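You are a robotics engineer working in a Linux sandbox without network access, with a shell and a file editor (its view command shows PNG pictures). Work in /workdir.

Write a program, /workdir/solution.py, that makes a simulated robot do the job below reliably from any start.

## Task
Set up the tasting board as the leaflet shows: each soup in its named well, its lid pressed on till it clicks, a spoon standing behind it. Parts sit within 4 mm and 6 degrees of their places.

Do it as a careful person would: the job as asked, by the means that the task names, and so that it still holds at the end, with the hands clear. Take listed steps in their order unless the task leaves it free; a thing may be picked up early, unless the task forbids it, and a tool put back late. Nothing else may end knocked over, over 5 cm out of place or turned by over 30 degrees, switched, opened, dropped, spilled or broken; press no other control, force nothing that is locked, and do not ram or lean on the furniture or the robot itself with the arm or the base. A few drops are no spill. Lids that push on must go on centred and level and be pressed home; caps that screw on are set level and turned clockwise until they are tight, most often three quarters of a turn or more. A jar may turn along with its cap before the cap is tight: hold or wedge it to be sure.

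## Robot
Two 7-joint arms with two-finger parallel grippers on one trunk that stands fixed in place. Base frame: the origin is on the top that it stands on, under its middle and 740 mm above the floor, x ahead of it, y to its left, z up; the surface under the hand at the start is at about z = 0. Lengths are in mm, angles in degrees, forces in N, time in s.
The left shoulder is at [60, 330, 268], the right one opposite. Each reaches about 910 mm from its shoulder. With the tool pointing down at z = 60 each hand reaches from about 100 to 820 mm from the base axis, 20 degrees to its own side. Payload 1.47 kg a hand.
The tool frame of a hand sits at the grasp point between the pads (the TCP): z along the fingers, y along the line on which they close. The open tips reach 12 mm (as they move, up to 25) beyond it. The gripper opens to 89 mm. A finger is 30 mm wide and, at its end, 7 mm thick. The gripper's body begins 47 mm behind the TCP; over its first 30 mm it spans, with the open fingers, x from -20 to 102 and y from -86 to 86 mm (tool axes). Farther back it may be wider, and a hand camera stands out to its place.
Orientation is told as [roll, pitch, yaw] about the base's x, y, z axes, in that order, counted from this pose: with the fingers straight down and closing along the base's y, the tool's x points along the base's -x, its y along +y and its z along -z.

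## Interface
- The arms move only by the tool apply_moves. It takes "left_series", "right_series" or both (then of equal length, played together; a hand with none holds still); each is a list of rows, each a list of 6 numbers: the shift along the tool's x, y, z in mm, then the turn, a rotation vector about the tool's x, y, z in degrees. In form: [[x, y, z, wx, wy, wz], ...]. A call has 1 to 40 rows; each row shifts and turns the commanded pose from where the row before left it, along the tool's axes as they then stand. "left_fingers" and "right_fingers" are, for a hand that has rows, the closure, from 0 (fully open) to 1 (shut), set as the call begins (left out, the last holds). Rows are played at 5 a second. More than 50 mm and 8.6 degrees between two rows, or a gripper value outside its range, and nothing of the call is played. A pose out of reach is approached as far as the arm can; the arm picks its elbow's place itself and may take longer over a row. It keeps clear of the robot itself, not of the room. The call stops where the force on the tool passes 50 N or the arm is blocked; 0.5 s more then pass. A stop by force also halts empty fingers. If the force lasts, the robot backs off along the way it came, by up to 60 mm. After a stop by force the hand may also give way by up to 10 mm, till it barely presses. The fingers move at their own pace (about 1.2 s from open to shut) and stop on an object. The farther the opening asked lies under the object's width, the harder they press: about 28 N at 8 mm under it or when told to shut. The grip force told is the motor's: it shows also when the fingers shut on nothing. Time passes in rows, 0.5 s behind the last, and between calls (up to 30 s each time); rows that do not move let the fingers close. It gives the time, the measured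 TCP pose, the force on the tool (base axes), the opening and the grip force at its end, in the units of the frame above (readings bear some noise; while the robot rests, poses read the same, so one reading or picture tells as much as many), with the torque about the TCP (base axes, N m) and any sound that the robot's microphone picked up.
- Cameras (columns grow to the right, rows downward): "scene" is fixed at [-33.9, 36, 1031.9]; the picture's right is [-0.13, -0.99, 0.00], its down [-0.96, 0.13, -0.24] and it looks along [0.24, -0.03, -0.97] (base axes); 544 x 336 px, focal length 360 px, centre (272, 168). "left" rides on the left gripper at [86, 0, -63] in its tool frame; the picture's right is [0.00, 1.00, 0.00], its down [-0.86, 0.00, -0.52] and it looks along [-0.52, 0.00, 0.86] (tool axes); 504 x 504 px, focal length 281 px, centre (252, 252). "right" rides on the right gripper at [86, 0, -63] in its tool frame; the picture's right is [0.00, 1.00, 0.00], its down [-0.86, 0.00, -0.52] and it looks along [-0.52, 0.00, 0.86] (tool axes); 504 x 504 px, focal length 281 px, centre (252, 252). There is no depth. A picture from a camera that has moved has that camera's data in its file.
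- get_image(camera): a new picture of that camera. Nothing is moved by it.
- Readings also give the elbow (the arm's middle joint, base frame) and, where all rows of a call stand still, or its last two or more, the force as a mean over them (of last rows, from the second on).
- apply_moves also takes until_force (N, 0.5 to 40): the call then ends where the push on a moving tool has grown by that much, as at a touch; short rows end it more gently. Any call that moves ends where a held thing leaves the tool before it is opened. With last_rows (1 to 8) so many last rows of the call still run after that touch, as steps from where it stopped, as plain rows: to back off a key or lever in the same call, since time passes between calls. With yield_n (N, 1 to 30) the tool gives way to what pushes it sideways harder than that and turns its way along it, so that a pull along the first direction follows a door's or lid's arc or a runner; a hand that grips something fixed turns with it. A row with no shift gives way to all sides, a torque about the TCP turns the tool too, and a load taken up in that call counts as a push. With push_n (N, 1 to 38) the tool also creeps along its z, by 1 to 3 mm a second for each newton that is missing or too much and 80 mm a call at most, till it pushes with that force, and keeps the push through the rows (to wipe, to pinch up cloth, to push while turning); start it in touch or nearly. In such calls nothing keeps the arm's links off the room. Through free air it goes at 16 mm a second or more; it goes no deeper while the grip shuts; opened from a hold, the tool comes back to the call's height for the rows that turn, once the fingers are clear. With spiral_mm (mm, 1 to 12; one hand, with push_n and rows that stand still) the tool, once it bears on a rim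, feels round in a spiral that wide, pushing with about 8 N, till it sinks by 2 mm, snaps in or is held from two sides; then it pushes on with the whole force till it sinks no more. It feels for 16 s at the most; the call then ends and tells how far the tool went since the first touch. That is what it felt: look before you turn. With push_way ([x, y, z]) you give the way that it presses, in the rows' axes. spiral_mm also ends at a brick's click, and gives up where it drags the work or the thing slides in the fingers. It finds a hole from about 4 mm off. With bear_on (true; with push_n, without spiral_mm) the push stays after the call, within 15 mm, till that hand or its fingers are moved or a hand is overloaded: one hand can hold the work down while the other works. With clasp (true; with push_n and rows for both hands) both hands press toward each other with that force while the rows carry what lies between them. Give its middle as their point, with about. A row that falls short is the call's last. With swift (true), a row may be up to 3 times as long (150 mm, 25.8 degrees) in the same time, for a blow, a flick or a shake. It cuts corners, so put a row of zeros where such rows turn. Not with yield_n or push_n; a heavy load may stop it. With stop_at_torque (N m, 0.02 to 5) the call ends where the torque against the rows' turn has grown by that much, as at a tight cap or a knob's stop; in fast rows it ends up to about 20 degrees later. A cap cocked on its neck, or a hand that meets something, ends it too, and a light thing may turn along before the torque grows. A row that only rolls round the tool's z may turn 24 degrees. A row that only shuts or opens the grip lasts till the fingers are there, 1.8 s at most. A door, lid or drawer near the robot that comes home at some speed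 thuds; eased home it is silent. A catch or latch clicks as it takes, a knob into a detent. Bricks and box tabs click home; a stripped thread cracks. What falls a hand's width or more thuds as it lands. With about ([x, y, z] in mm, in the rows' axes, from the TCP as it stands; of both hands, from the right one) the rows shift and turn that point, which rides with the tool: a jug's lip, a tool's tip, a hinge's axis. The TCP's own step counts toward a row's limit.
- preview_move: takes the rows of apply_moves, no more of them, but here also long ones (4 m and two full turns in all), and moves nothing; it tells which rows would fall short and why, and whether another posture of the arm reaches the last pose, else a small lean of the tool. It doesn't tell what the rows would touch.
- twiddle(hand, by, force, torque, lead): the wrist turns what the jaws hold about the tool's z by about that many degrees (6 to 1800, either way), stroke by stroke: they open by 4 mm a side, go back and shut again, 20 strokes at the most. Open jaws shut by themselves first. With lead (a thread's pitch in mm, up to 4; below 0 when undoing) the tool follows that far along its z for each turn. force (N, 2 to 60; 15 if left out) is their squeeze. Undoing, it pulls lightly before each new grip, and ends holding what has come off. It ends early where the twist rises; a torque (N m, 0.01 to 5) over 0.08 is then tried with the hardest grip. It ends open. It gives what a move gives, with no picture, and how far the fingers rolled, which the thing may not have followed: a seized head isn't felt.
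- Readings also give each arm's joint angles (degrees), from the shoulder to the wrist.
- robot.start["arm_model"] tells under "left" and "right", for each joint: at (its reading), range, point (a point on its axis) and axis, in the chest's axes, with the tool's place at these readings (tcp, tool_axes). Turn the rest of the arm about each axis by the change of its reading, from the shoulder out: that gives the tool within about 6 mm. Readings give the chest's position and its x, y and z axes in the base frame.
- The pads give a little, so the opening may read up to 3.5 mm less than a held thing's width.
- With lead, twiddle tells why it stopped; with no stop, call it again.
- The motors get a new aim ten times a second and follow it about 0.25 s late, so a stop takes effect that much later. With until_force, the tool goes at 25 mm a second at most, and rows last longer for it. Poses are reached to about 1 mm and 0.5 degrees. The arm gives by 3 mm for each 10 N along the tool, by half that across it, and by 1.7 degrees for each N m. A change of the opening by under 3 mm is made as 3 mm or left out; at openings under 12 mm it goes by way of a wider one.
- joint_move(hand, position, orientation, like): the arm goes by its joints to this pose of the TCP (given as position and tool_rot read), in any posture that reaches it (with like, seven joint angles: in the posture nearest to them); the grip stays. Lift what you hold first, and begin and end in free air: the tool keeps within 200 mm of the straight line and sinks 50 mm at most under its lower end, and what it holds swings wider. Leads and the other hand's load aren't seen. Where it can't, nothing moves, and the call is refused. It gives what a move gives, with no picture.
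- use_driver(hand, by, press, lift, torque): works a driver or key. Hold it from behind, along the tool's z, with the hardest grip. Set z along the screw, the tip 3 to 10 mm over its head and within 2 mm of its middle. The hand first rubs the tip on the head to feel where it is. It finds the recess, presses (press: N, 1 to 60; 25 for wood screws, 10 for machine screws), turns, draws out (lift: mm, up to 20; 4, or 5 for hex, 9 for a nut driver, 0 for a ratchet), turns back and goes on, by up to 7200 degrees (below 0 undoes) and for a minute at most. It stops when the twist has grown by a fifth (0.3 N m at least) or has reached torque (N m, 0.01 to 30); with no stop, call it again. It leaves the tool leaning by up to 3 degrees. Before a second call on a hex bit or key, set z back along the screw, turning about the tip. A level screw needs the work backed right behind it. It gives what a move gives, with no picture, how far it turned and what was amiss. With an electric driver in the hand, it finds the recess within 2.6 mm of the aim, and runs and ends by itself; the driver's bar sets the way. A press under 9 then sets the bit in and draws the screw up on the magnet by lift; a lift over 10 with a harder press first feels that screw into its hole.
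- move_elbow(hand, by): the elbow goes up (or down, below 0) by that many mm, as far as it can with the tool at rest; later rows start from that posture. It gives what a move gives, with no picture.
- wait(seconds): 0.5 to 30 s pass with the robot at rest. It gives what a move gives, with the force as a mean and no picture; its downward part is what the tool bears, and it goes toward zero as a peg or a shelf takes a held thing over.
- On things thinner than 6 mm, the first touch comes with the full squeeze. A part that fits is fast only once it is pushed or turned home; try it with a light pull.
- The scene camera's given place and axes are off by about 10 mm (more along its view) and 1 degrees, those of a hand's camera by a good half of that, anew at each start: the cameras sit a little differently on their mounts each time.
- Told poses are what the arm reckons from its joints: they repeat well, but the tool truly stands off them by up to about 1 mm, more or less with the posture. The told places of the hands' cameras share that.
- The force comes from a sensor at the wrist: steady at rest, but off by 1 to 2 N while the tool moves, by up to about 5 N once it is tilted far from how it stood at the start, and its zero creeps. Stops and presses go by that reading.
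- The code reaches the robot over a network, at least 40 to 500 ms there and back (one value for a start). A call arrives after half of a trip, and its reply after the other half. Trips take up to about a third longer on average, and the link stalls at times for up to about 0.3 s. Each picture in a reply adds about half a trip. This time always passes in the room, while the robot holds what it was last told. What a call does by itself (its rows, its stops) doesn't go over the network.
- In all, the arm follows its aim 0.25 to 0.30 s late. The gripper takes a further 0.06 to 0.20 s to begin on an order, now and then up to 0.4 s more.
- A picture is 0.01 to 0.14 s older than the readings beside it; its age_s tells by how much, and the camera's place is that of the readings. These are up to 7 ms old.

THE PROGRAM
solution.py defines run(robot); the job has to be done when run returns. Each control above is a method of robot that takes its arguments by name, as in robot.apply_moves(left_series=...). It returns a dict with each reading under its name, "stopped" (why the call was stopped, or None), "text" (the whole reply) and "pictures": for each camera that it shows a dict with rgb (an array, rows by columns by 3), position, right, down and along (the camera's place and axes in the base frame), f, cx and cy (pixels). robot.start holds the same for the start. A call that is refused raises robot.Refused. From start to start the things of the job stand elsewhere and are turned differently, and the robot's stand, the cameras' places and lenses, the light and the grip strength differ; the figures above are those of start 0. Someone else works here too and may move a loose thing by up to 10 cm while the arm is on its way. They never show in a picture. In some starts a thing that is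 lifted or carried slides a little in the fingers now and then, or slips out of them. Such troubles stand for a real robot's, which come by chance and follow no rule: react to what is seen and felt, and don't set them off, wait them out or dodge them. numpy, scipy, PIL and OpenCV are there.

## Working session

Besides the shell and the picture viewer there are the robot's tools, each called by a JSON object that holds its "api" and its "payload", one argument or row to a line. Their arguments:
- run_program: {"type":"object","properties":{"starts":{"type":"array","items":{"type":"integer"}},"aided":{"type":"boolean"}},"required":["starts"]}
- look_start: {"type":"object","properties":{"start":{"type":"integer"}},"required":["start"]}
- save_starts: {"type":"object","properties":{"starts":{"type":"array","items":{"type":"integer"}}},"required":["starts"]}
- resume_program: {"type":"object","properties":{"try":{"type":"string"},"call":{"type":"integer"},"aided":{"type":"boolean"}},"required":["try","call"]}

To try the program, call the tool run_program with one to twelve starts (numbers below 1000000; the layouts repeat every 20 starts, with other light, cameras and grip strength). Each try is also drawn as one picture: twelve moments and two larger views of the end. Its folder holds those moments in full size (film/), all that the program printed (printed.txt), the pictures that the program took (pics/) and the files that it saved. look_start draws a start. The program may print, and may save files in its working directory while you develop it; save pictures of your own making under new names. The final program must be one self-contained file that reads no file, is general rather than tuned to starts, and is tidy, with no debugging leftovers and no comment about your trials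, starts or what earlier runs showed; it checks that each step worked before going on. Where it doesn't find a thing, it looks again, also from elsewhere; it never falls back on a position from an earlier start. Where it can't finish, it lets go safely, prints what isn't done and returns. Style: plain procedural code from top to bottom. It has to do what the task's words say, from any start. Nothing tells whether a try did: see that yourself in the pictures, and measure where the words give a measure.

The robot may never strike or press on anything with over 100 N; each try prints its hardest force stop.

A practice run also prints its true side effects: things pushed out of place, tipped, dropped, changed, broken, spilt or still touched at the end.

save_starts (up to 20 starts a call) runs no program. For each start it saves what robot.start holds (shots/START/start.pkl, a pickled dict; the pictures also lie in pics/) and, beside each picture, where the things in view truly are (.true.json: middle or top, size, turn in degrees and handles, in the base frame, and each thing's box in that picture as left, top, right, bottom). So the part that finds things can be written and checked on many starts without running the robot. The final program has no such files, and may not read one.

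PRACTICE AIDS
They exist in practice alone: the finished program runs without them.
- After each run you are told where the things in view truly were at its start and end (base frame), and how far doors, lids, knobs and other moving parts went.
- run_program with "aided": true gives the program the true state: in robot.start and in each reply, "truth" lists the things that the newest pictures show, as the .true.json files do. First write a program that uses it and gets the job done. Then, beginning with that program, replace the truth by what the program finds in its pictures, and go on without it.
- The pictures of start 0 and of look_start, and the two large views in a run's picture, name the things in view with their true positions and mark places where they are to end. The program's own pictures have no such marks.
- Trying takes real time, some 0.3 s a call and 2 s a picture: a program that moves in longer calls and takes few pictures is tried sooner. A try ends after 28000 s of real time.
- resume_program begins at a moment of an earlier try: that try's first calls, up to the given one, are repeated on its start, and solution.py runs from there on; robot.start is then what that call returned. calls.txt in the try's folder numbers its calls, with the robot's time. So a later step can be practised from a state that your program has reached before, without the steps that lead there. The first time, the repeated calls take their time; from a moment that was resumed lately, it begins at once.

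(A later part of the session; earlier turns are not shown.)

```bash
cd /workdir && cat src/c_vision.py
```

```text
# ---------------------------------------------------------------- outlines of the things
# An outline is a list of edge points (x, y, z), each with the level direction (dx, dy) in
# which the picture gets brighter there.

def circle(radius, count, brighter, x=0, y=0, z=0):
    """A round edge; brighter is 1 where the outside is the brighter side, else -1."""
    angles = np.arange(count) * 2 * np.pi / count
    return [(x + radius * c, y + radius * s, z, brighter * c, brighter * s)
            for c, s in zip(np.cos(angles), np.sin(angles))]


def bead(radius, brighter):
    """An edge of a cup's rolled rim as it shows from the side of -x, but for where the pads touch."""
    return [(x, y, -0.95 * brighter * x / radius, dx, dy) for x, y, _, dx, dy in circle(radius, 32, brighter) if abs(y) < 0.95 * radius]


def oblong(x0, x1, half, pitch, z=0):
    """The edge of a bright oblong."""
    along, across = np.arange(-half + 5, half - 4, pitch), np.arange(x0 + 4, x1 - 3, pitch / 3)
    return ([(x, y, z, way, 0) for x, way in ((x0, 1), (x1, -1)) for y in along]
            + [(x, way * half, z, 0, -way) for way in (1, -1) for x in across])


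def loop(wide, long, z, across=0, count=20):
    """Points round an oval and a step ahead of each; it lies level, or upright if across is 2."""
    angles = np.arange(count)[:, None] * 2 * np.pi / count + [0, 0.1]
    points = np.zeros((count, 2, 3)) + [0, 0, z]
    points[..., 1] += wide * np.sin(angles)
    points[..., across] += long * np.cos(angles)
    return points


def handle(length, pitch):
    """The end of a spoon's handle and that much of its sides."""
    return ([point for point in circle(3, 20, -1) if point[0] < 0]
            + [(x, 3 * way, 0, 0, -way) for way in (1, -1) for x in np.arange(0, length, pitch)])


STRIP_EDGE = oblong(-58, -30, 160.2, 10, z=0.4)
HOLE_EDGES = [point for y in WELL_YS for point in circle(3.6, 10, 1, x=HOLE_X, y=y)]
WELL_EDGES = [point for y in WELL_YS for point in circle(20.7, 20, 1, y=y)]

# Each outline comes with the layer of the picture in which it shows best.
OUTLINES = {name: (layer, np.array(points, float)) for name, layer, points in (
    ("strip", "grey", STRIP_EDGE),
    ("board", "grey", STRIP_EDGE + HOLE_EDGES),
    ("bare board", "grey", STRIP_EDGE + HOLE_EDGES + WELL_EDGES),
    ("holes", "grey", HOLE_EDGES),
    ("well", "grey", circle(20.7, 32, 1)),
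    ("hole", "grey", circle(3.6, 20, 1)),
    ("cup", "blue", circle(25.7, 32, -1) + circle(23.8, 32, 1)),
    ("far cup", "blue", circle(26.6, 24, -1) + circle(22.6, 24, 1)),
    ("held cup", "blue", bead(25.3, -1) + bead(23.8, 1) + [point for point in circle(18.5, 36, -1, z=-43.1) if point[0] < -4]),
    ("lid", "blue", circle(28.4, 48, -1)),
    ("held lid", "blue", circle(18.2, 32, -1, z=10.6) + [point for point in circle(28.4, 48, -1, z=-7.4) if point[0] < -8]),
    ("block", "blue", oblong(-22, 22, 85, 8)),
    ("leaflet", "blue", [(0, y, 0, 1, 0) for y in range(-200, 201, 20)] + 3 * [(8, 214, 0, 0, -1), (8, -214, 0, 0, 1)]),
    ("tip", "orange", handle(7, 1.5)),
)}
SPOON_PARTS = np.array([np.vstack([loop(9.4, 16.3, BOWL_MIDDLE, 2) - [2.4, 0, 0], loop(6, 8.4, BOWL_MIDDLE, 2) + [0.5, 0, 0]]),
                        np.vstack([loop(2.8, 2.8, 14), loop(2.8, 2.8, 60)])])[:, :, 0]
NEARBY = [(x, y, 0) for x in (0, -4, 4) for y in (0, -4, 4)]


def hand_boxes(width):
    """The fingers, their links, the body and the camera as boxes (low, high) in tool axes."""
    half, tip = width / 2, 25 - 13 * (width / FULL_WIDTH) ** 3
    boxes = []
    for way in (1, -1):
        boxes += [np.sort([[-15, way * half, tip - 40], [15, way * (half + 12), tip]], axis=0),
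                  np.sort([[-18, way * (half + 4), -47], [18, way * (half + 36), tip - 36]], axis=0)]
    return np.array(boxes + [[[-40, -half - 42, -260], [40, half + 42, -47]], [[0, -40, -110], [102, 40, -47]]])


# ---------------------------------------------------------------- seeing

def make_view(hand, picture):
    """A picture with its camera, and with a mask of what the fingers leave free."""
    left, _, right = np.linalg.svd(np.array([picture["right"], picture["down"], picture["along"]], float).T)
    view = {"hand": hand, "told place": np.array(picture["position"], float), "told axes": left @ right,
            "f": picture["f"], "centre": np.array([picture["cx"], picture["cy"]]) - 0.5,
            "rgb": picture["rgb"].astype(np.float32)}
    view["blue"] = cv2.GaussianBlur(view["rgb"][..., 2], (0, 0), 0.6)
    view["grey"] = cv2.GaussianBlur(view["rgb"].mean(axis=2), (0, 0), 0.6)
    balanced = cv2.GaussianBlur(view["rgb"], (0, 0), 0.6) * np.float32(255 / white[hand])
    hue = cv2.cvtColor(balanced, cv2.COLOR_RGB2HSV)[..., 0]
    view["orange"] = np.clip(balanced[..., 0] - 1.7 * balanced[..., 2], 0, 80) * np.clip((14 - np.abs(hue - 25)) / 4, 0, 1)
    view["free"] = np.zeros(view["grey"].shape, np.float32)
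    view["free"][4:-4, 4:-4] = 1
    pose, axes = measured(hand)
    for box in hand_boxes(readings[hand + "_gripper_width"])[:4]:
        hide(view, np.array(list(product(*box.T))) @ axes.T + pose[:3])
    return view


def hide(view, points):
    """Masks the part of the picture that a body with these corners covers."""
    cv2.fillConvexPoly(view["free"], cv2.convexHull(np.clip(project(view, points), -5000, 5000).astype(np.int32)), 0)


def look(robot, hand):
    return make_view(hand, robot.get_image(camera=hand)["pictures"][hand])


def camera(view, fix=None):
    fix = mount[view["hand"]] if fix is None else fix
    axes = view["told axes"]
    return view["told place"] + axes @ fix[:3], axes @ Rotation.from_rotvec(fix[3:], degrees=True).as_matrix()


def project(view, points, fix=None):
    place, axes = camera(view, fix)
    local = (points - place) @ axes
    return view["centre"] + view["f"] * local[..., :2] / np.maximum(local[..., 2:], 1.0)


def values_at(image, pixels, order=1):
    return map_coordinates(image, [pixels[..., 1], pixels[..., 0]], order=order, prefilter=False)


def search(view, name, around, reach, yaws=(0,), cell=2.0, step=2.0, least=0.5):
    """Poses within reach of a point where the picture fits an outline, the best first."""
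    layer, outline = OUTLINES[name]
    margin, size = int((np.hypot(*outline[:, :2].T).max() + step) / cell) + 2, int(reach / cell)
    ticks = np.arange(-size - margin, size + margin + 1) * cell
    grid = np.stack(np.meshgrid(ticks, ticks, [0], indexing="ij"), axis=-1)[:, :, 0] + around[:3]
    pixels = project(view, grid).astype(np.float32)
    top = np.log(cv2.remap(view[layer], pixels, None, cv2.INTER_LINEAR) + 10)
    top[cv2.remap(view["free"], pixels, None, cv2.INTER_NEAREST) == 0] = np.nan
    scores = np.zeros((len(yaws), 2 * size + 1, 2 * size + 1), np.float32)
    for score, yaw in zip(scores, yaws):
        turn = turned([0, 0, 0, 0, yaw])[:2, :2]
        for point in outline:
            sides = [np.rint(turn @ (point[:2] + way * step * point[3:5]) / cell).astype(int) + margin for way in (1, -1)]
            bright, dark = (top[row:row + 2 * size + 1, column:column + 2 * size + 1] for row, column in sides)
            score += np.nan_to_num(np.tanh((bright - dark) / 0.15)) / len(outline)
    best = scores.max(axis=0)
    spread = int(20 / cell) * 2 + 1
    peaks = np.argwhere((best >= least) & (best == cv2.dilate(best, np.ones((spread, spread)))))
    peaks = sorted(map(tuple, peaks), key=lambda peak: -best[peak])[:10]
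    return [(np.r_[grid[row + margin, column + margin], 0, yaws[scores[:, row, column].argmax()]], best[row, column])
            for row, column in peaks]


def match_edges(view, name, pose, reach):
    """For each point of the outline at this pose: the edge nearby in the picture, if any."""
    layer, outline = OUTLINES[name]
    points, ways = outline[:, :3], np.c_[outline[:, 3:], np.zeros(len(outline))]
    pixels, beside, ahead = (project(view, placed(pose, points + shift)) for shift in (0, np.cross(ways, [0, 0, 0.1]), 0.1 * ways))
    normals = (beside - pixels)[:, ::-1] * [1, -1]
    normals *= np.sign((normals * (ahead - pixels)).sum(axis=1, keepdims=True)) / (np.linalg.norm(normals, axis=1, keepdims=True) + 1e-9)
    ticks = np.arange(-reach - 0.75, reach + 0.76, 0.25)
    profiles = values_at(view[layer], pixels[:, None] + ticks[:, None] * normals[:, None], order=3)
    slopes = profiles[:, 4:] - profiles[:, :-4]
    peak = np.clip(slopes.argmax(axis=1), 1, slopes.shape[1] - 2)
    before, at, after = (slopes[np.arange(len(peak)), peak + k] for k in (-1, 0, 1))
    offsets = ticks[2:-2][peak] + 0.125 * np.clip((before - after) / (before - 2 * at + after - 1e-9), -2, 2)
    visible = values_at(view["free"], pixels, order=0) > 0
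    found = visible & (at > 1 + 0.02 * profiles.mean(axis=1)) & (np.abs(offsets) < reach)
    return points[found], (pixels + offsets[:, None] * normals)[found], normals[found], visible.sum()


def misfit(view, match, pose, fix=None):
    points, pixels, normals, _ = match
    return ((project(view, placed(pose, points), fix) - pixels) * normals).sum(axis=1)


def fit(view, name, pose, slack, reaches=(5, 3, 2)):
    """Draws an outline onto the edges in the picture; slack tells how far each part of the
    pose may be off. Returns the pose and the share of the visible outline that bears it out."""
    first, slack = np.array(pose, float), np.array(slack, float)
    change = np.zeros(5)
    for reach in reaches:
        match = match_edges(view, name, first + change * slack, reach)
        if len(match[0]) < 8 or match[3] < 0.3 * len(OUTLINES[name][1]):
            return first, 0.0

        def errors(trial):
            off = misfit(view, match, first + trial * slack) / (0.2 * reach)
            return np.r_[np.sign(off) * np.sqrt(np.log1p(off ** 2)), trial]

        change = least_squares(errors, change, max_nfev=20).x
    pose = first + change * slack
    return pose, (np.abs(misfit(view, match, pose)) < 1.0).sum() / match[3]


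def best_fit(view, name, pose, shifts, slack, reaches=(5, 3, 2)):
    """The best of the fits that begin at these shifts from the pose."""
    return max((fit(view, name, pose + np.r_[shift, 0, 0], slack, reaches) for shift in shifts), key=lambda result: result[1])


def colour_at(view, points):
    pixels = project(view, np.array(points, float))
    pixels = pixels[values_at(view["free"], pixels, order=0) > 0]
    if len(pixels) < 0.5 * len(points):
        return None
    return np.median([values_at(view["rgb"][..., band], pixels) for band in range(3)], axis=1)


def soup_of(view, colour, backdrop):
    """Which soup has this colour. Glare only adds white, so the white part is left out."""
    light, around = (np.array([colour, backdrop]) / white[view["hand"]]) ** 2.2
    tint = light - light.min()
    if tint.max() < 0.25 * around.max():
        return DARK_SOUP
    hue = cv2.cvtColor(np.float32([[tint ** (1 / 2.2)]]), cv2.COLOR_RGB2HSV)[0, 0, 0]
    return min(SOUP_HUES, key=lambda soup: abs((hue - SOUP_HUES[soup] + 180) % 360 - 180))


def soup_in(view, cup):
    colour = colour_at(view, placed(cup, np.array(circle(6, 8, 1) + circle(11, 8, 1))[:, :3]))
    return None if colour is None else soup_of(view, colour, np.median(view["rgb"][view["free"] > 0], axis=0))


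def spoon_in(view, hole):
    """Whether a spoon's handle rises from the hole."""
    points = np.array(list(product((-2, 0, 2), (-2, 0, 2), range(4, 16, 2)))) + hole[:3]
    return values_at(view["orange"], project(view, points)).mean() > 2.5


def find_board(view, around, reach, name="board"):
    """The board's pose, from its white label strip and its holes; None if it isn't in view."""
    around, yaws = np.r_[around[:2], BOARD_TOP], np.arange(-30, 31, 2.0)
    rough = "strip" if name == "board" else name
    for pose, _ in search(view, rough, around, reach, yaws, cell=3, step=4, least=0.25)[:2]:
        pose, share = fit(view, name, pose, (9, 9, 8, 0, 3), (12, 8, 5, 3, 2))
        if share > 0.7:
            return pose
    return None


def calibrate(hand, matches, board):
    """Works out how the camera sits, from views of the board with the wrist turned several ways."""
    def errors(values):
        fix, board, shifts = values[:6], np.r_[values[6:8], BOARD_TOP, 0, values[8]], values[9:].reshape(-1, 3)
        offs = [misfit(view, match, board + np.r_[shift, 0, 0], fix) / 0.3 for (view, match), shift in zip(matches, shifts)]
        offs = np.concatenate(offs)
        return np.r_[np.sign(offs) * np.sqrt(2 * np.sqrt(1 + offs ** 2) - 2), fix * [0.2, 0.2, 0.12, 2, 2, 2], 4 * shifts.ravel()]

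    first = np.r_[mount[hand], board[[0, 1, 4]], np.zeros(3 * len(matches))]
    values = least_squares(errors, first, max_nfev=40).x
    mount[hand] = values[:6]
    return np.r_[values[6:8], BOARD_TOP, 0, values[8]]


def on_board(x, y, z):
    board = world["board"]
    return np.r_[placed(board, [x, y, 0])[:2], z, 0, board[4]]


def in_block(y):
    block = world["block"]
    return np.r_[placed(block, [0, y, 0])[:2], BLOCK_FLOOR, 0, block[4]]


def over_board(poses, margin=0):
    local = np.abs((poses[..., :3] - world["board"][:3]) @ turned(world["board"]))
    return (local[..., 0] < 63 + margin) & (local[..., 1] < 165 + margin)


def loose(pose):
    """Whether a place lies on the free top: not on the board, nor among the stock behind."""
    middle = world["middle"]
    return not over_board(pose) and 0 < pose[0] < middle[0] + TABLE_BACK and abs(pose[1] - middle[1]) < TABLE_HALF


def find_block(view, around, reach):
    fits = [fit(view, "block", pose, (4, 4, 0, 0, 3))
            for pose, _ in search(view, "block", np.r_[around[:2], BLOCK_TOP], reach, np.arange(-90, 90, 5.0), 3, 5, least=0.7)[:3]]
    fits = [(share, pose) for pose, share in fits if share > 0.8 and loose(pose)]
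    return max(fits, key=lambda pair: pair[0])[1] if fits else None


def notice(view, around, reach):
    """Notes the loose cups and lids that the view shows within reach of a point."""
    for pose, _ in search(view, "far cup", np.r_[around[:2], KINDS["cup"]["depth"]], reach, cell=1, least=0.65):
        soup = soup_in(view, pose)
        if soup and loose(pose):
            world["cups"] = {name: cup for name, cup in world["cups"].items() if gap(cup, pose) > 25} | {soup: pose}
    for pose, _ in search(view, "lid", np.r_[around[:2], KINDS["lid"]["depth"]], reach, step=4, least=0.7):
        pose, share = fit(view, "lid", pose, (4, 4, 0, 0, 0))
        colour = colour_at(view, placed(pose, np.array(circle(24, 16, 1))[:, :3]))
        pale = colour is not None and np.ptp(np.log(colour / white[view["hand"]])) < 0.25
        if share > 0.85 and pale and loose(pose):
            world["lids"] = [lid for lid in world["lids"] if gap(lid, pose) > 35] + [pose]


def stance_of(view, y):
    """From right above the spoon behind the well at y, by fitting its silhouette: its hole's pose at
    the height of the bowl, and the spoon's lean (x, y) and twist in degrees. None if it isn't there."""
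    lid, share = best_fit(view, "lid", on_board(0, y, KINDS["lid"]["to"]), 2 * np.array(NEARBY), (3, 3, 2, 0, 0))
    hole = raised(target_of("spoon", y), BOWL_MIDDLE)
    if share > 0.6:
        hole[:2] = placed(lid, [HOLE_X, 0, 0])[:2]
    ticks = np.arange(-24, 24, 0.25)
    grid = np.stack(np.meshgrid(ticks, ticks, [0]), axis=-1)[:, :, 0]
    pixels, eye = project(view, placed(hole, grid)), (camera(view)[0] - hole[:3]) @ turned(hole)
    blot = grid[values_at(view["orange"], pixels) > 30]
    if len(blot) < 300:
        return None
    warm = values_at(view["rgb"] @ ([255, 0, -255] / white[view["hand"]]), pixels, order=3)
    warm = np.clip((warm - np.percentile(warm, 30, axis=0) - 36) / 20, -1, 1)

    def mismatch(stance):
        axes = turned([0, 0, 0, 0, stance[2]]).T + np.outer([0, 0, 1], np.radians([*stance[:2], 0]))
        points = SPOON_PARTS @ axes + [*stance[3:], -BOWL_MIDDLE] - eye
        mask = np.zeros(warm.shape, np.uint8)
        for part in (eye - points * eye[2] / points[..., 2:])[..., :2]:
            cv2.fillConvexPoly(mask, cv2.convexHull(np.int32((part + 24) * 64 + 0.5)), 255, cv2.LINE_AA, 4)
        return stance[3:] @ stance[3:] - (mask * warm).sum() / (255 * 16)

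    starts = np.array([[np.r_[0.87 * blot.mean(axis=0)[:2], twist + half, 0, 0] for half in (0, 180)] for twist in range(0, 180, 10)])
    steps = np.vstack([np.zeros(5), np.diag([1.5, 1.5, 8, 1, 1])])
    fits = [minimize(mismatch, start, method="Nelder-Mead", options={"initial_simplex": start + steps, "xatol": 0.05, "fatol": 0.05})
            for start in min(starts, key=lambda pair: sum(map(mismatch, pair)))]
    stance = min(fits, key=lambda result: result.fun).x
    return hole, stance[:2], (stance[2] + 180) % 360 - 180
```

```bash
cd /workdir && cat src/c_stray.py src/d_plan.py
```

```text
# ---------------------------------------------------------------- finding a thing that has fallen

# Per kind: the height of its middle over its marked point, its edges, and points inside it.
SHAPES = {
    "cup": (-18, np.vstack([loop(24.8, 24.8, 0, count=36), loop(18, 18, -44, count=12)]),
            np.vstack([loop(17, 17, -10, count=6), loop(12, 12, -34, count=6)])[:, 0]),
    "lid": (0, np.vstack([loop(28.4, 28.4, 0), loop(28.4, 28.4, -7.4), loop(18.2, 18.2, 10.6, count=14)]),
            np.vstack([loop(25, 25, -3, count=10), loop(12, 12, 8, count=3), loop(0, 0, -3, count=1)])[:, 0]),
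    "spoon": (45, np.vstack([loop(9.5, 15, BOWL_MIDDLE, 2), [[(0, y, z), (0, y, z + 1)] for y in (-3, 3) for z in range(3, 60, 5)]]),
              np.vstack([loop(6, 11, BOWL_MIDDLE, 2, 6)[:, 0], [(0, 0, z) for z in (2, 4, 20, 40, 55)]])),
}


def evidence(view, kind, soup):
    """Three layers: the edges in the picture with their direction (as twice its angle, in two
    parts), and how much the colour is like that of the thing."""
    light = np.log(cv2.GaussianBlur(view["rgb"], (0, 0), 0.7) / np.float32(white[view["hand"]]) + 0.03)
    down, right = np.gradient(light, axis=(0, 1))
    slopes = right + 1j * down
    edges = (slopes ** 2).sum(axis=2) / ((np.abs(slopes) ** 2).sum(axis=2) + 0.004)
    tint = light[..., ::2] - light[..., 1:2]
    if kind == "cup":
        wood = np.median(np.vstack([tint[np.linalg.norm(tint - WOOD_TINT, axis=2) < 0.12], WOOD_TINT]), axis=0)
        *way, least = SOUP_TINTS[soup]
        like = np.clip(((tint - wood) @ way - least) / 0.06, 0, 1) * np.clip((-0.4 - light[..., 1]) / 0.2, soup != DARK_SOUP, 1)
    elif kind == "lid":
        like = np.clip(2.5 - np.linalg.norm(tint - [-0.02, 0.03], axis=2) / 0.08, 0, 1) * np.clip((light[..., 1] + 1.1) / 0.2, 0, 1)
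    else:
        like = np.clip(view["orange"] / 40, 0, 1)
    return np.dstack([edges.real, edges.imag, like]).astype(np.float32) * view["free"][..., None]


def clearance(points, margin):
    """How high these points are over the table, the board or what sits in its wells, all taken
    to be wider by the margin."""
    local = (points - world["board"][:3]) @ turned(world["board"])
    ground = BOARD_TOP * over_board(points, margin)
    for y in WELL_YS:
        off = np.hypot(local[..., 0], local[..., 1] - y)
        ground[off < 20.7 - margin] = 9
        for kind, top in (("cup", 53), ("lid", 63)):
            if (kind, y) in world["done"]:
                ground[off < KINDS[kind]["radius"] + margin] = top
    return points[..., 2] - ground


def support(views, layers, kind, poses):
    """How well the pictures bear out the thing's edges and colour, with its middle at these poses."""
    middle, edges, inside = SHAPES[kind]
    points = (np.vstack([edges[:, 0], edges[:, 1], inside]) - [0, 0, middle]) @ turned(poses).transpose(0, 2, 1) + poses[:, None, :3]
    count, length, scores = len(edges), np.linalg.norm(edges[:, 1] - edges[:, 0], axis=1), []
    for view, layer in zip(views, layers):
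        pixels = project(view, points).astype(np.float32)
        values = cv2.remap(layer, pixels, None, cv2.INTER_LINEAR)
        scale = np.linalg.norm(poses[:, :3] - view["told place"], axis=1, keepdims=True) / view["f"] / length
        along = (pixels[:, count:2 * count] - pixels[:, :count]) @ [1, 1j] * scale + 1e-6
        fits = -((values[:, :count, :2] @ [1, -1j]) * along ** 2).real / np.maximum(np.abs(along), np.abs(along) ** 2)
        scores.append((0.3 + fits.mean(axis=1)) * values[:, 2 * count:, 2].mean(axis=1))
    lowest = clearance(points, -5).min(axis=1)
    return np.mean(scores, axis=0) - np.clip(0.03 * (np.abs(lowest - 2) - 5), 0, 0.3)


def settle(views, layers, kind, middle):
    """The pose with its middle near that point that fits the pictures best, and how well it does.
    Poses are tried at random, and the best of them are varied less and less."""
    rng, best = np.random.default_rng(0), np.tile(np.r_[middle, 0, 0, 0], (400, 1))
    for spread, keep in ((7, 200), (4, 100), (3, 60), (2, 40), (1.5, 20), (1, 10), (0.6, 10), (0.3, 1)):
        trials = np.repeat(best, 20, axis=0)
        trials += rng.normal(size=trials.shape) * spread * np.repeat([1, 0.025 if kind == "spoon" else 0.05], 3)
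        trials[:, 3:] /= np.linalg.norm(trials[:, 3:], axis=1, keepdims=True)
        poses = np.c_[trials[:, :3], np.degrees(np.arccos(trials[:, 5])), np.degrees(np.arctan2(trials[:, 4], trials[:, 3]))]
        scores = support(views, [cv2.GaussianBlur(layer, (0, 0), 0.7 + 0.5 * spread) for layer in layers], kind, poses)
        best = trials[np.argsort(-scores)[:keep]]
    return poses[scores.argmax()], scores.max()


def locate(views, kind, soup, around, reach, others):
    """The middle and turn of a thing that may lie any way round within reach of a point, apart
    from the middles of the others, and how well the pictures bear that out."""
    layers, ticks = [evidence(view, kind, soup) for view in views], np.arange(-reach, reach + 1, 4)
    middles = np.array(list(product(around[0] + ticks, around[1] + ticks, range(3, 45 if kind == "spoon" else 66, 4))))
    likeness = np.mean([values_at(cv2.GaussianBlur(layer[..., 2], (0, 0), 3 if kind == "spoon" else 12), project(view, middles))
                        for view, layer in zip(views, layers)], axis=0)
    likeness[(np.abs(clearance(middles, -5) - 18) > 20) | ((middles - world["leaflet"][:3]) @ turned(world["leaflet"])[:, 0] > 10)] = 0
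    if world["block"] is not None:
        likeness[np.abs((middles - world["block"][:3]) @ turned(world["block"]) / [22, 85, 99]).max(axis=1) < 1] = 0
    for x, y, radius, _ in fixtures():
        likeness[np.hypot(middles[:, 0] - x, middles[:, 1] - y) < radius + 20] = 0
    apart = 40 if kind == "cup" else 20
    for other in others:
        likeness[np.linalg.norm(middles - other, axis=1) < apart + 8] = 0
    found = [(None, 0)]
    for _ in range(6 if reach > 50 else 2):
        middle = middles[likeness.argmax()]
        likeness[np.linalg.norm(middles - middle, axis=1) < 30] = 0
        pose, score = settle(views, layers, kind, middle)
        if all(np.linalg.norm(pose[:3] - other) > apart for other in others):
            found.append((pose, score))
    note("located", *max(found, key=lambda pair: pair[1]))
    return max(found, key=lambda pair: pair[1])


# ---------------------------------------------------------------- choosing grips and ways

def fixtures():
    """The robot's stands, the side wall and the stock at the back, as upright posts (x, y, radius, height)."""
    middle = world["middle"]
    posts = [(*shoulder[:2], 55, 500) for shoulder in SHOULDER.values()] + [(15, 0, 55, 500)]
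    posts += [(x, middle[1] + TABLE_HALF + 100, 100, 500) for x in range(0, 800, 50)]
    return posts + [(middle[0] + TABLE_BACK + 50, middle[1] + y, 50, 120) for y in range(-TABLE_HALF, TABLE_HALF, 40)]


def obstacles():
    """All that stands on the table, as such posts."""
    posts = fixtures()
    posts += [(*placed(world["leaflet"], [x, y, 0])[:2], 12, 1.75 * x + 10)
              for x in range(10, 170, 20) for y in range(-200, 201, 20)]
    posts += [(*on_board(x, y, 0)[:2], 18, BOARD_TOP) for x in (-47, 47) for y in range(-150, 151, 25)]
    posts += [(*cup[:2], 26, cup[2] + 1) for cup in world["cups"].values()]
    posts += [(*lid[:2], 28, lid[2] + 7) for lid in world["lids"]]
    for kind, y in world["done"]:
        posts.append((*target_of(kind, y)[:2], *{"cup": (26, 54), "lid": (28, 63), "spoon": (9, 100)}[kind]))
    if world["block"] is not None:
        posts += [(*in_block(y)[:2], 26, BLOCK_TOP) for y in BLOCK_YS] + [(*in_block(y)[:2], 9, 97) for y in world["spoons"]]
    return np.array(posts, float)


def target_of(kind, y):
    return on_board(HOLE_X if kind == "spoon" else 0, y, KINDS[kind]["to"])


def hand_points(width, back):
    """Points all over the hand, up to that far behind the TCP, in tool axes."""
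    points = np.vstack([list(product(*(np.linspace(low, high, int((high - low) / 28) + 2) for low, high in box.T)))
                        for box in hand_boxes(width)])
    return points[points[:, 2] > -back]


def with_hand(poses, points):
    return np.einsum("nij,pj->npi", tool_axes(poses), points) + poses[:, None, :3]


def tightness(poses, width, spot=None):
    """A cost for how near the hand at each pose comes to all but the thing at the spot."""
    points, posts = with_hand(poses, hand_points(width, 200)), obstacles()
    if spot is not None:
        distances = np.hypot(*(posts[:, :2] - spot[:2]).T)
        posts = posts[(distances > 12) & (distances < 300)]
    least = np.full(len(poses), 30.0)
    for x, y, radius, height in posts:
        beside, over = np.hypot(points[..., 0] - x, points[..., 1] - y) - radius, points[..., 2] - height
        least = np.minimum(least, np.maximum(beside, over).min(axis=1))
    return 0.1 * (30 - least) ** 2


def folding(hand, poses):
    """A cost for how tightly the arm folds on its way down to each pose."""
    span = np.minimum(arm_span(hand, poses), arm_span(hand, raised(poses, 55)))
    return 2 * np.maximum(165 - span, 0) if hand == "left" else 0.5 * np.maximum(150 - span, 0)


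def mistrust(poses):
    """A cost for poses like those in which a grip has failed."""
    return sum(25 * (np.abs(poses - missed) < [20, 20, 20, 3, 14]).all(axis=1) for missed in world["missed"])


def grip_poses(kind, spot, pitch, yaws):
    """Poses of the hand with a thing at that spot between its fingers."""
    poses = np.array([[*spot[:2], spot[2] + KINDS[kind]["above"], pitch, yaw] for yaw in yaws])
    if kind == "lid":
        poses[:, 2] += 14 * abs(np.sin(np.radians(pitch))) - 24 * (1 - np.cos(np.radians(pitch)))
        poses[:, :3] -= 14 * tool_axes(poses)[..., 2] * [1, 1, 0]
    return poses


def ranked_grips(kind, spots, target):
    """Ways to take one of the things at these spots to the target, the best first: the hand, the
    spot, and the hand's poses at both ends. Upright is best; near a shoulder the hand has to lean."""
    grips, usual = [], "left" if kind == "cup" else "right"
    pitches = {"cup": (0, -8, -16, -24, -32, 12), "lid": (0, -6, -12, -18), "spoon": (0, 10, 20, -10)}[kind]
    turns = np.arange(-360, 361, 180.0) + 90 if kind == "spoon" else np.arange(-360, 361, 15.0)
    for pitch, hand, spot in product(pitches, SIDE, spots):
        picks, puts = (grip_poses(kind, end, pitch, turns + (kind == "spoon") * end[4]) for end in (spot, target))
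        picks = picks[within_reach(hand, picks) & within_reach(hand, raised(picks, 70))]
        puts = puts[within_reach(hand, puts) & within_reach(hand, raised(puts, 60))
                    & (within_reach(hand, puts * [1, 1, 1, 0, 1]) | (kind != "lid"))]
        if not len(picks) or not len(puts):
            continue
        pick_costs, put_costs = (tightness(poses, KINDS[kind]["open"], end) + 0.02 * np.abs(winding(hand, poses) - 140)
                                 for poses, end in ((picks, spot), (puts, target)))
        pick_costs += folding(hand, picks) + mistrust(picks)
        swing = puts[None, :, 4] - picks[:, None, 4]
        costs = abs(pitch) + 20 * (hand != usual) + pick_costs[:, None] + put_costs + 0.03 * np.abs(swing)
        if kind == "spoon":
            costs[np.cos(np.radians(swing - target[4] + spot[4])) < 0] = np.inf
        grips += [(row.min(), hand, spot, pick, puts[row.argmin()]) for pick, row in zip(picks, costs) if row.min() < np.inf]
    return [grip[1:] for grip in sorted(grips, key=lambda grip: grip[0])]


def choose_grip(robot, kind, spots, target):
    """The best grip that the arm can really get to and carry through."""
    grips = ranked_grips(kind, spots, target)
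    for count, allowed in ((8, EASY), (40, EASY), (100, CRAMPED)):
        for hand, spot, pick, put in grips[:count]:
            park(robot, OTHER[hand])
            way = way_between(aim[hand][0], raised(pick, 55), 150) + [pick] + way_between(pick, put, 120)
            if can_follow(robot, hand, way, allowed):
                return hand, spot, pick, put
        for hand in SIDE:
            park(robot, hand)
    raise Stuck(f"no hand can take the {kind} to its place")


def low_ways(hand, kind, held, end):
    """Ways for the held thing to the end pose, the best first. They keep it low and over bare
    table, where a fall does least harm, and pass over other things only if need be."""
    start, size, posts = aim[hand][0], KINDS[kind], obstacles()
    underside = held + [0, 0, -size["depth"]] @ tool_axes(end)
    points = np.vstack([underside, hand_points(size["width"], 50)])
    margins = np.r_[size["radius"] + 10, np.full(len(points) - 1, 13)]
    low, high = np.minimum(start, end)[:2] - 100, np.maximum(start, end)[:2] + 101
    posts = posts[(posts[:, 3] < 200) & (posts[:, :2] > low - 140).all(axis=1) & (posts[:, :2] < high + 140).all(axis=1)]
    ways = []
    for via in product(np.arange(low[0], high[0], 45), np.arange(low[1], high[1], 45)):
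        first, second = gap(start, via), gap(via, end)
        corners = np.array([start, np.r_[via, 0, start[3:] + (end - start)[3:] * first / (first + second)], end])
        marks = np.linspace(0, first + second, int(max((first + second) / 16, abs(end[4] - start[4]) / 7)) + 2)
        poses = np.array([np.interp(marks, [0, first, first + second], part) for part in corners.T]).T * [1, 1, 0, 1, 1]
        spread = with_hand(poses, points)
        near = np.hypot(spread[..., :1] - posts[:, 0], spread[..., 1:2] - posts[:, 1]) < posts[:, 2] + margins[:, None]
        floor = CARRY_HEIGHT - spread[:, 0, 2]
        needs = np.clip(np.where(near, posts[:, 3] + 9 - spread[..., 2:], 0).max(axis=(1, 2)), floor, floor + 100)
        poses[:, 2] = (needs - 1.5 * np.maximum(np.abs(marks - marks[:, None]) - 20, 0)).max(axis=1)
        if within_reach(hand, poses[2:-2]).all():
            risk = 1 + (poses[:, 2] - floor) / 10 + 3 * over_board(spread[:, 0], 30)
            ways.append((risk.mean() * (first + second), np.vstack([poses, end])))
    return [way for _, way in sorted(ways, key=lambda way: way[0])]


def roomiest(robot, hand, poses, costs, width, spot=None):
    """Of these poses, the one that the arm can come down to with most room at least cost, or None."""
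    usable = np.flatnonzero(within_reach(hand, poses) & within_reach(hand, raised(poses, 60)))
    costs = costs + folding(hand, poses) + mistrust(poses)
    usable = usable[np.argsort(costs[usable])[:200]]
    usable = usable[np.argsort(costs[usable] + tightness(poses[usable], width, spot))]
    for count, allowed in ((10, EASY), (40, CRAMPED)):
        for pose in poses[usable[:count]]:
            if can_follow(robot, hand, way_between(aim[hand][0], pose, 140), allowed):
                return pose
    return None


def free_places(hand, pitch):
    """Poses at that pitch with the hand down on the bare table in front, and what each costs."""
    spots = np.array([(x, world["middle"][1] + y, 0, pitch, 0) for x in range(170, 460, 35) for y in range(-420, 421, 40)], float)
    spots[:, 2] -= with_hand(spots[:1], hand_points(0, 200))[..., 2].min()
    posts = obstacles()
    room = (np.linalg.norm(spots[:, None, :2] - posts[:, :2], axis=2) - posts[:, 2]).min(axis=1) * ~over_board(spots)
    best = np.argsort(-room)[:max(10, (room > 60).sum())]
    poses = np.array([np.r_[spot[:4], bearing(hand, spot) + SIDE[hand] * turn] for spot in spots[best] for turn in range(60, 301, 30)])
    way, out = (np.linalg.norm(poses[:, :2] - place[:2], axis=1) for place in (aim[hand][0], SHOULDER[hand]))
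    costs = 0.05 * way + 0.3 * np.maximum(300 - out, 0) + 0.05 * np.abs(winding(hand, poses) - 180)
    return poses, costs + np.repeat(np.maximum(100 - room[best], 0), 9)


def nearer_hand(spot):
    return "left" if spot[1] > 0 else "right"


def fallen_grips(kind, thing, target):
    """Ways to take a fallen thing across its axis, the best first: the hand, its pose, the pitch
    at which it would then hold the thing upright, and whether it could go straight on to the target.
    Near the ground the pads take the thing with a corner."""
    grips, width = [], 2 * KINDS[kind]["radius"]
    turns = np.array([(0, 0, 0, pitch, thing[4] + turn) for pitch in range(-30, 71, 10) for turn in range(-540, 541, 10)])
    turns = turns[np.abs(tool_axes(turns)[..., 1] @ turned(thing)[:, 2]) < (0.1 if kind == "spoon" else 0.27)]
    axes = tool_axes(turns)
    up = turned(thing)[:, 2] @ axes
    upright = np.degrees(np.arctan2(up[:, 0], -up[:, 2]))
    corner = np.einsum("nij,nj->ni", axes, np.outer(np.sign(turns[:, 3]), [-15, 0, 0]) + [0, 0, 15])
    points = np.vstack([hand_points(width, 200), hand_points(width + 16, 200)])
    for rank, along in enumerate(FALLEN_GRIPS[kind]):
        poses = np.c_[placed(thing, [0, 0, along]) - (points[:, 2].max() - 15) * axes[..., 2], turns[:, 3:]]
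        part = clearance(with_hand(poses, points[points[:, 2] > 0]), 1).min(axis=1) / corner[:, 2]
        poses[:, :3] -= np.clip(part, 0.3, 0.85 if kind == "spoon" else 0.6)[:, None] * corner
        costs = 0.5 * tightness(poses, width + 16, thing) + 0.2 * np.abs(poses[:, 3]) + 60 * np.abs(up[:, 1]) + 5 * rank
        costs += 20 * np.clip(-1.5 - clearance(with_hand(poses, points), 1).min(axis=1), 0, 10) + mistrust(poses)
        if kind != "spoon":
            costs += 0.2 * np.abs(upright) + 2 * np.abs(upright - np.clip(upright, -30, 70))
        for hand in SIDE:
            usable = within_reach(hand, poses) & within_reach(hand, raised(poses, 90))
            extra = 0.03 * np.abs(winding(hand, poses) - 180) + 0.02 * gap(thing, SHOULDER[hand]) + folding(hand, poses)
            direct = (kind == "spoon" and rank == 0 and hand == nearer_hand(target)) & (np.abs(upright) < 33)
            grips += [(costs[n] + extra[n] - 60 * direct[n], hand, poses[n], upright[n], direct[n]) for n in np.flatnonzero(usable)]
    return [grip[1:] for grip in sorted(grips, key=lambda grip: grip[0])]
```

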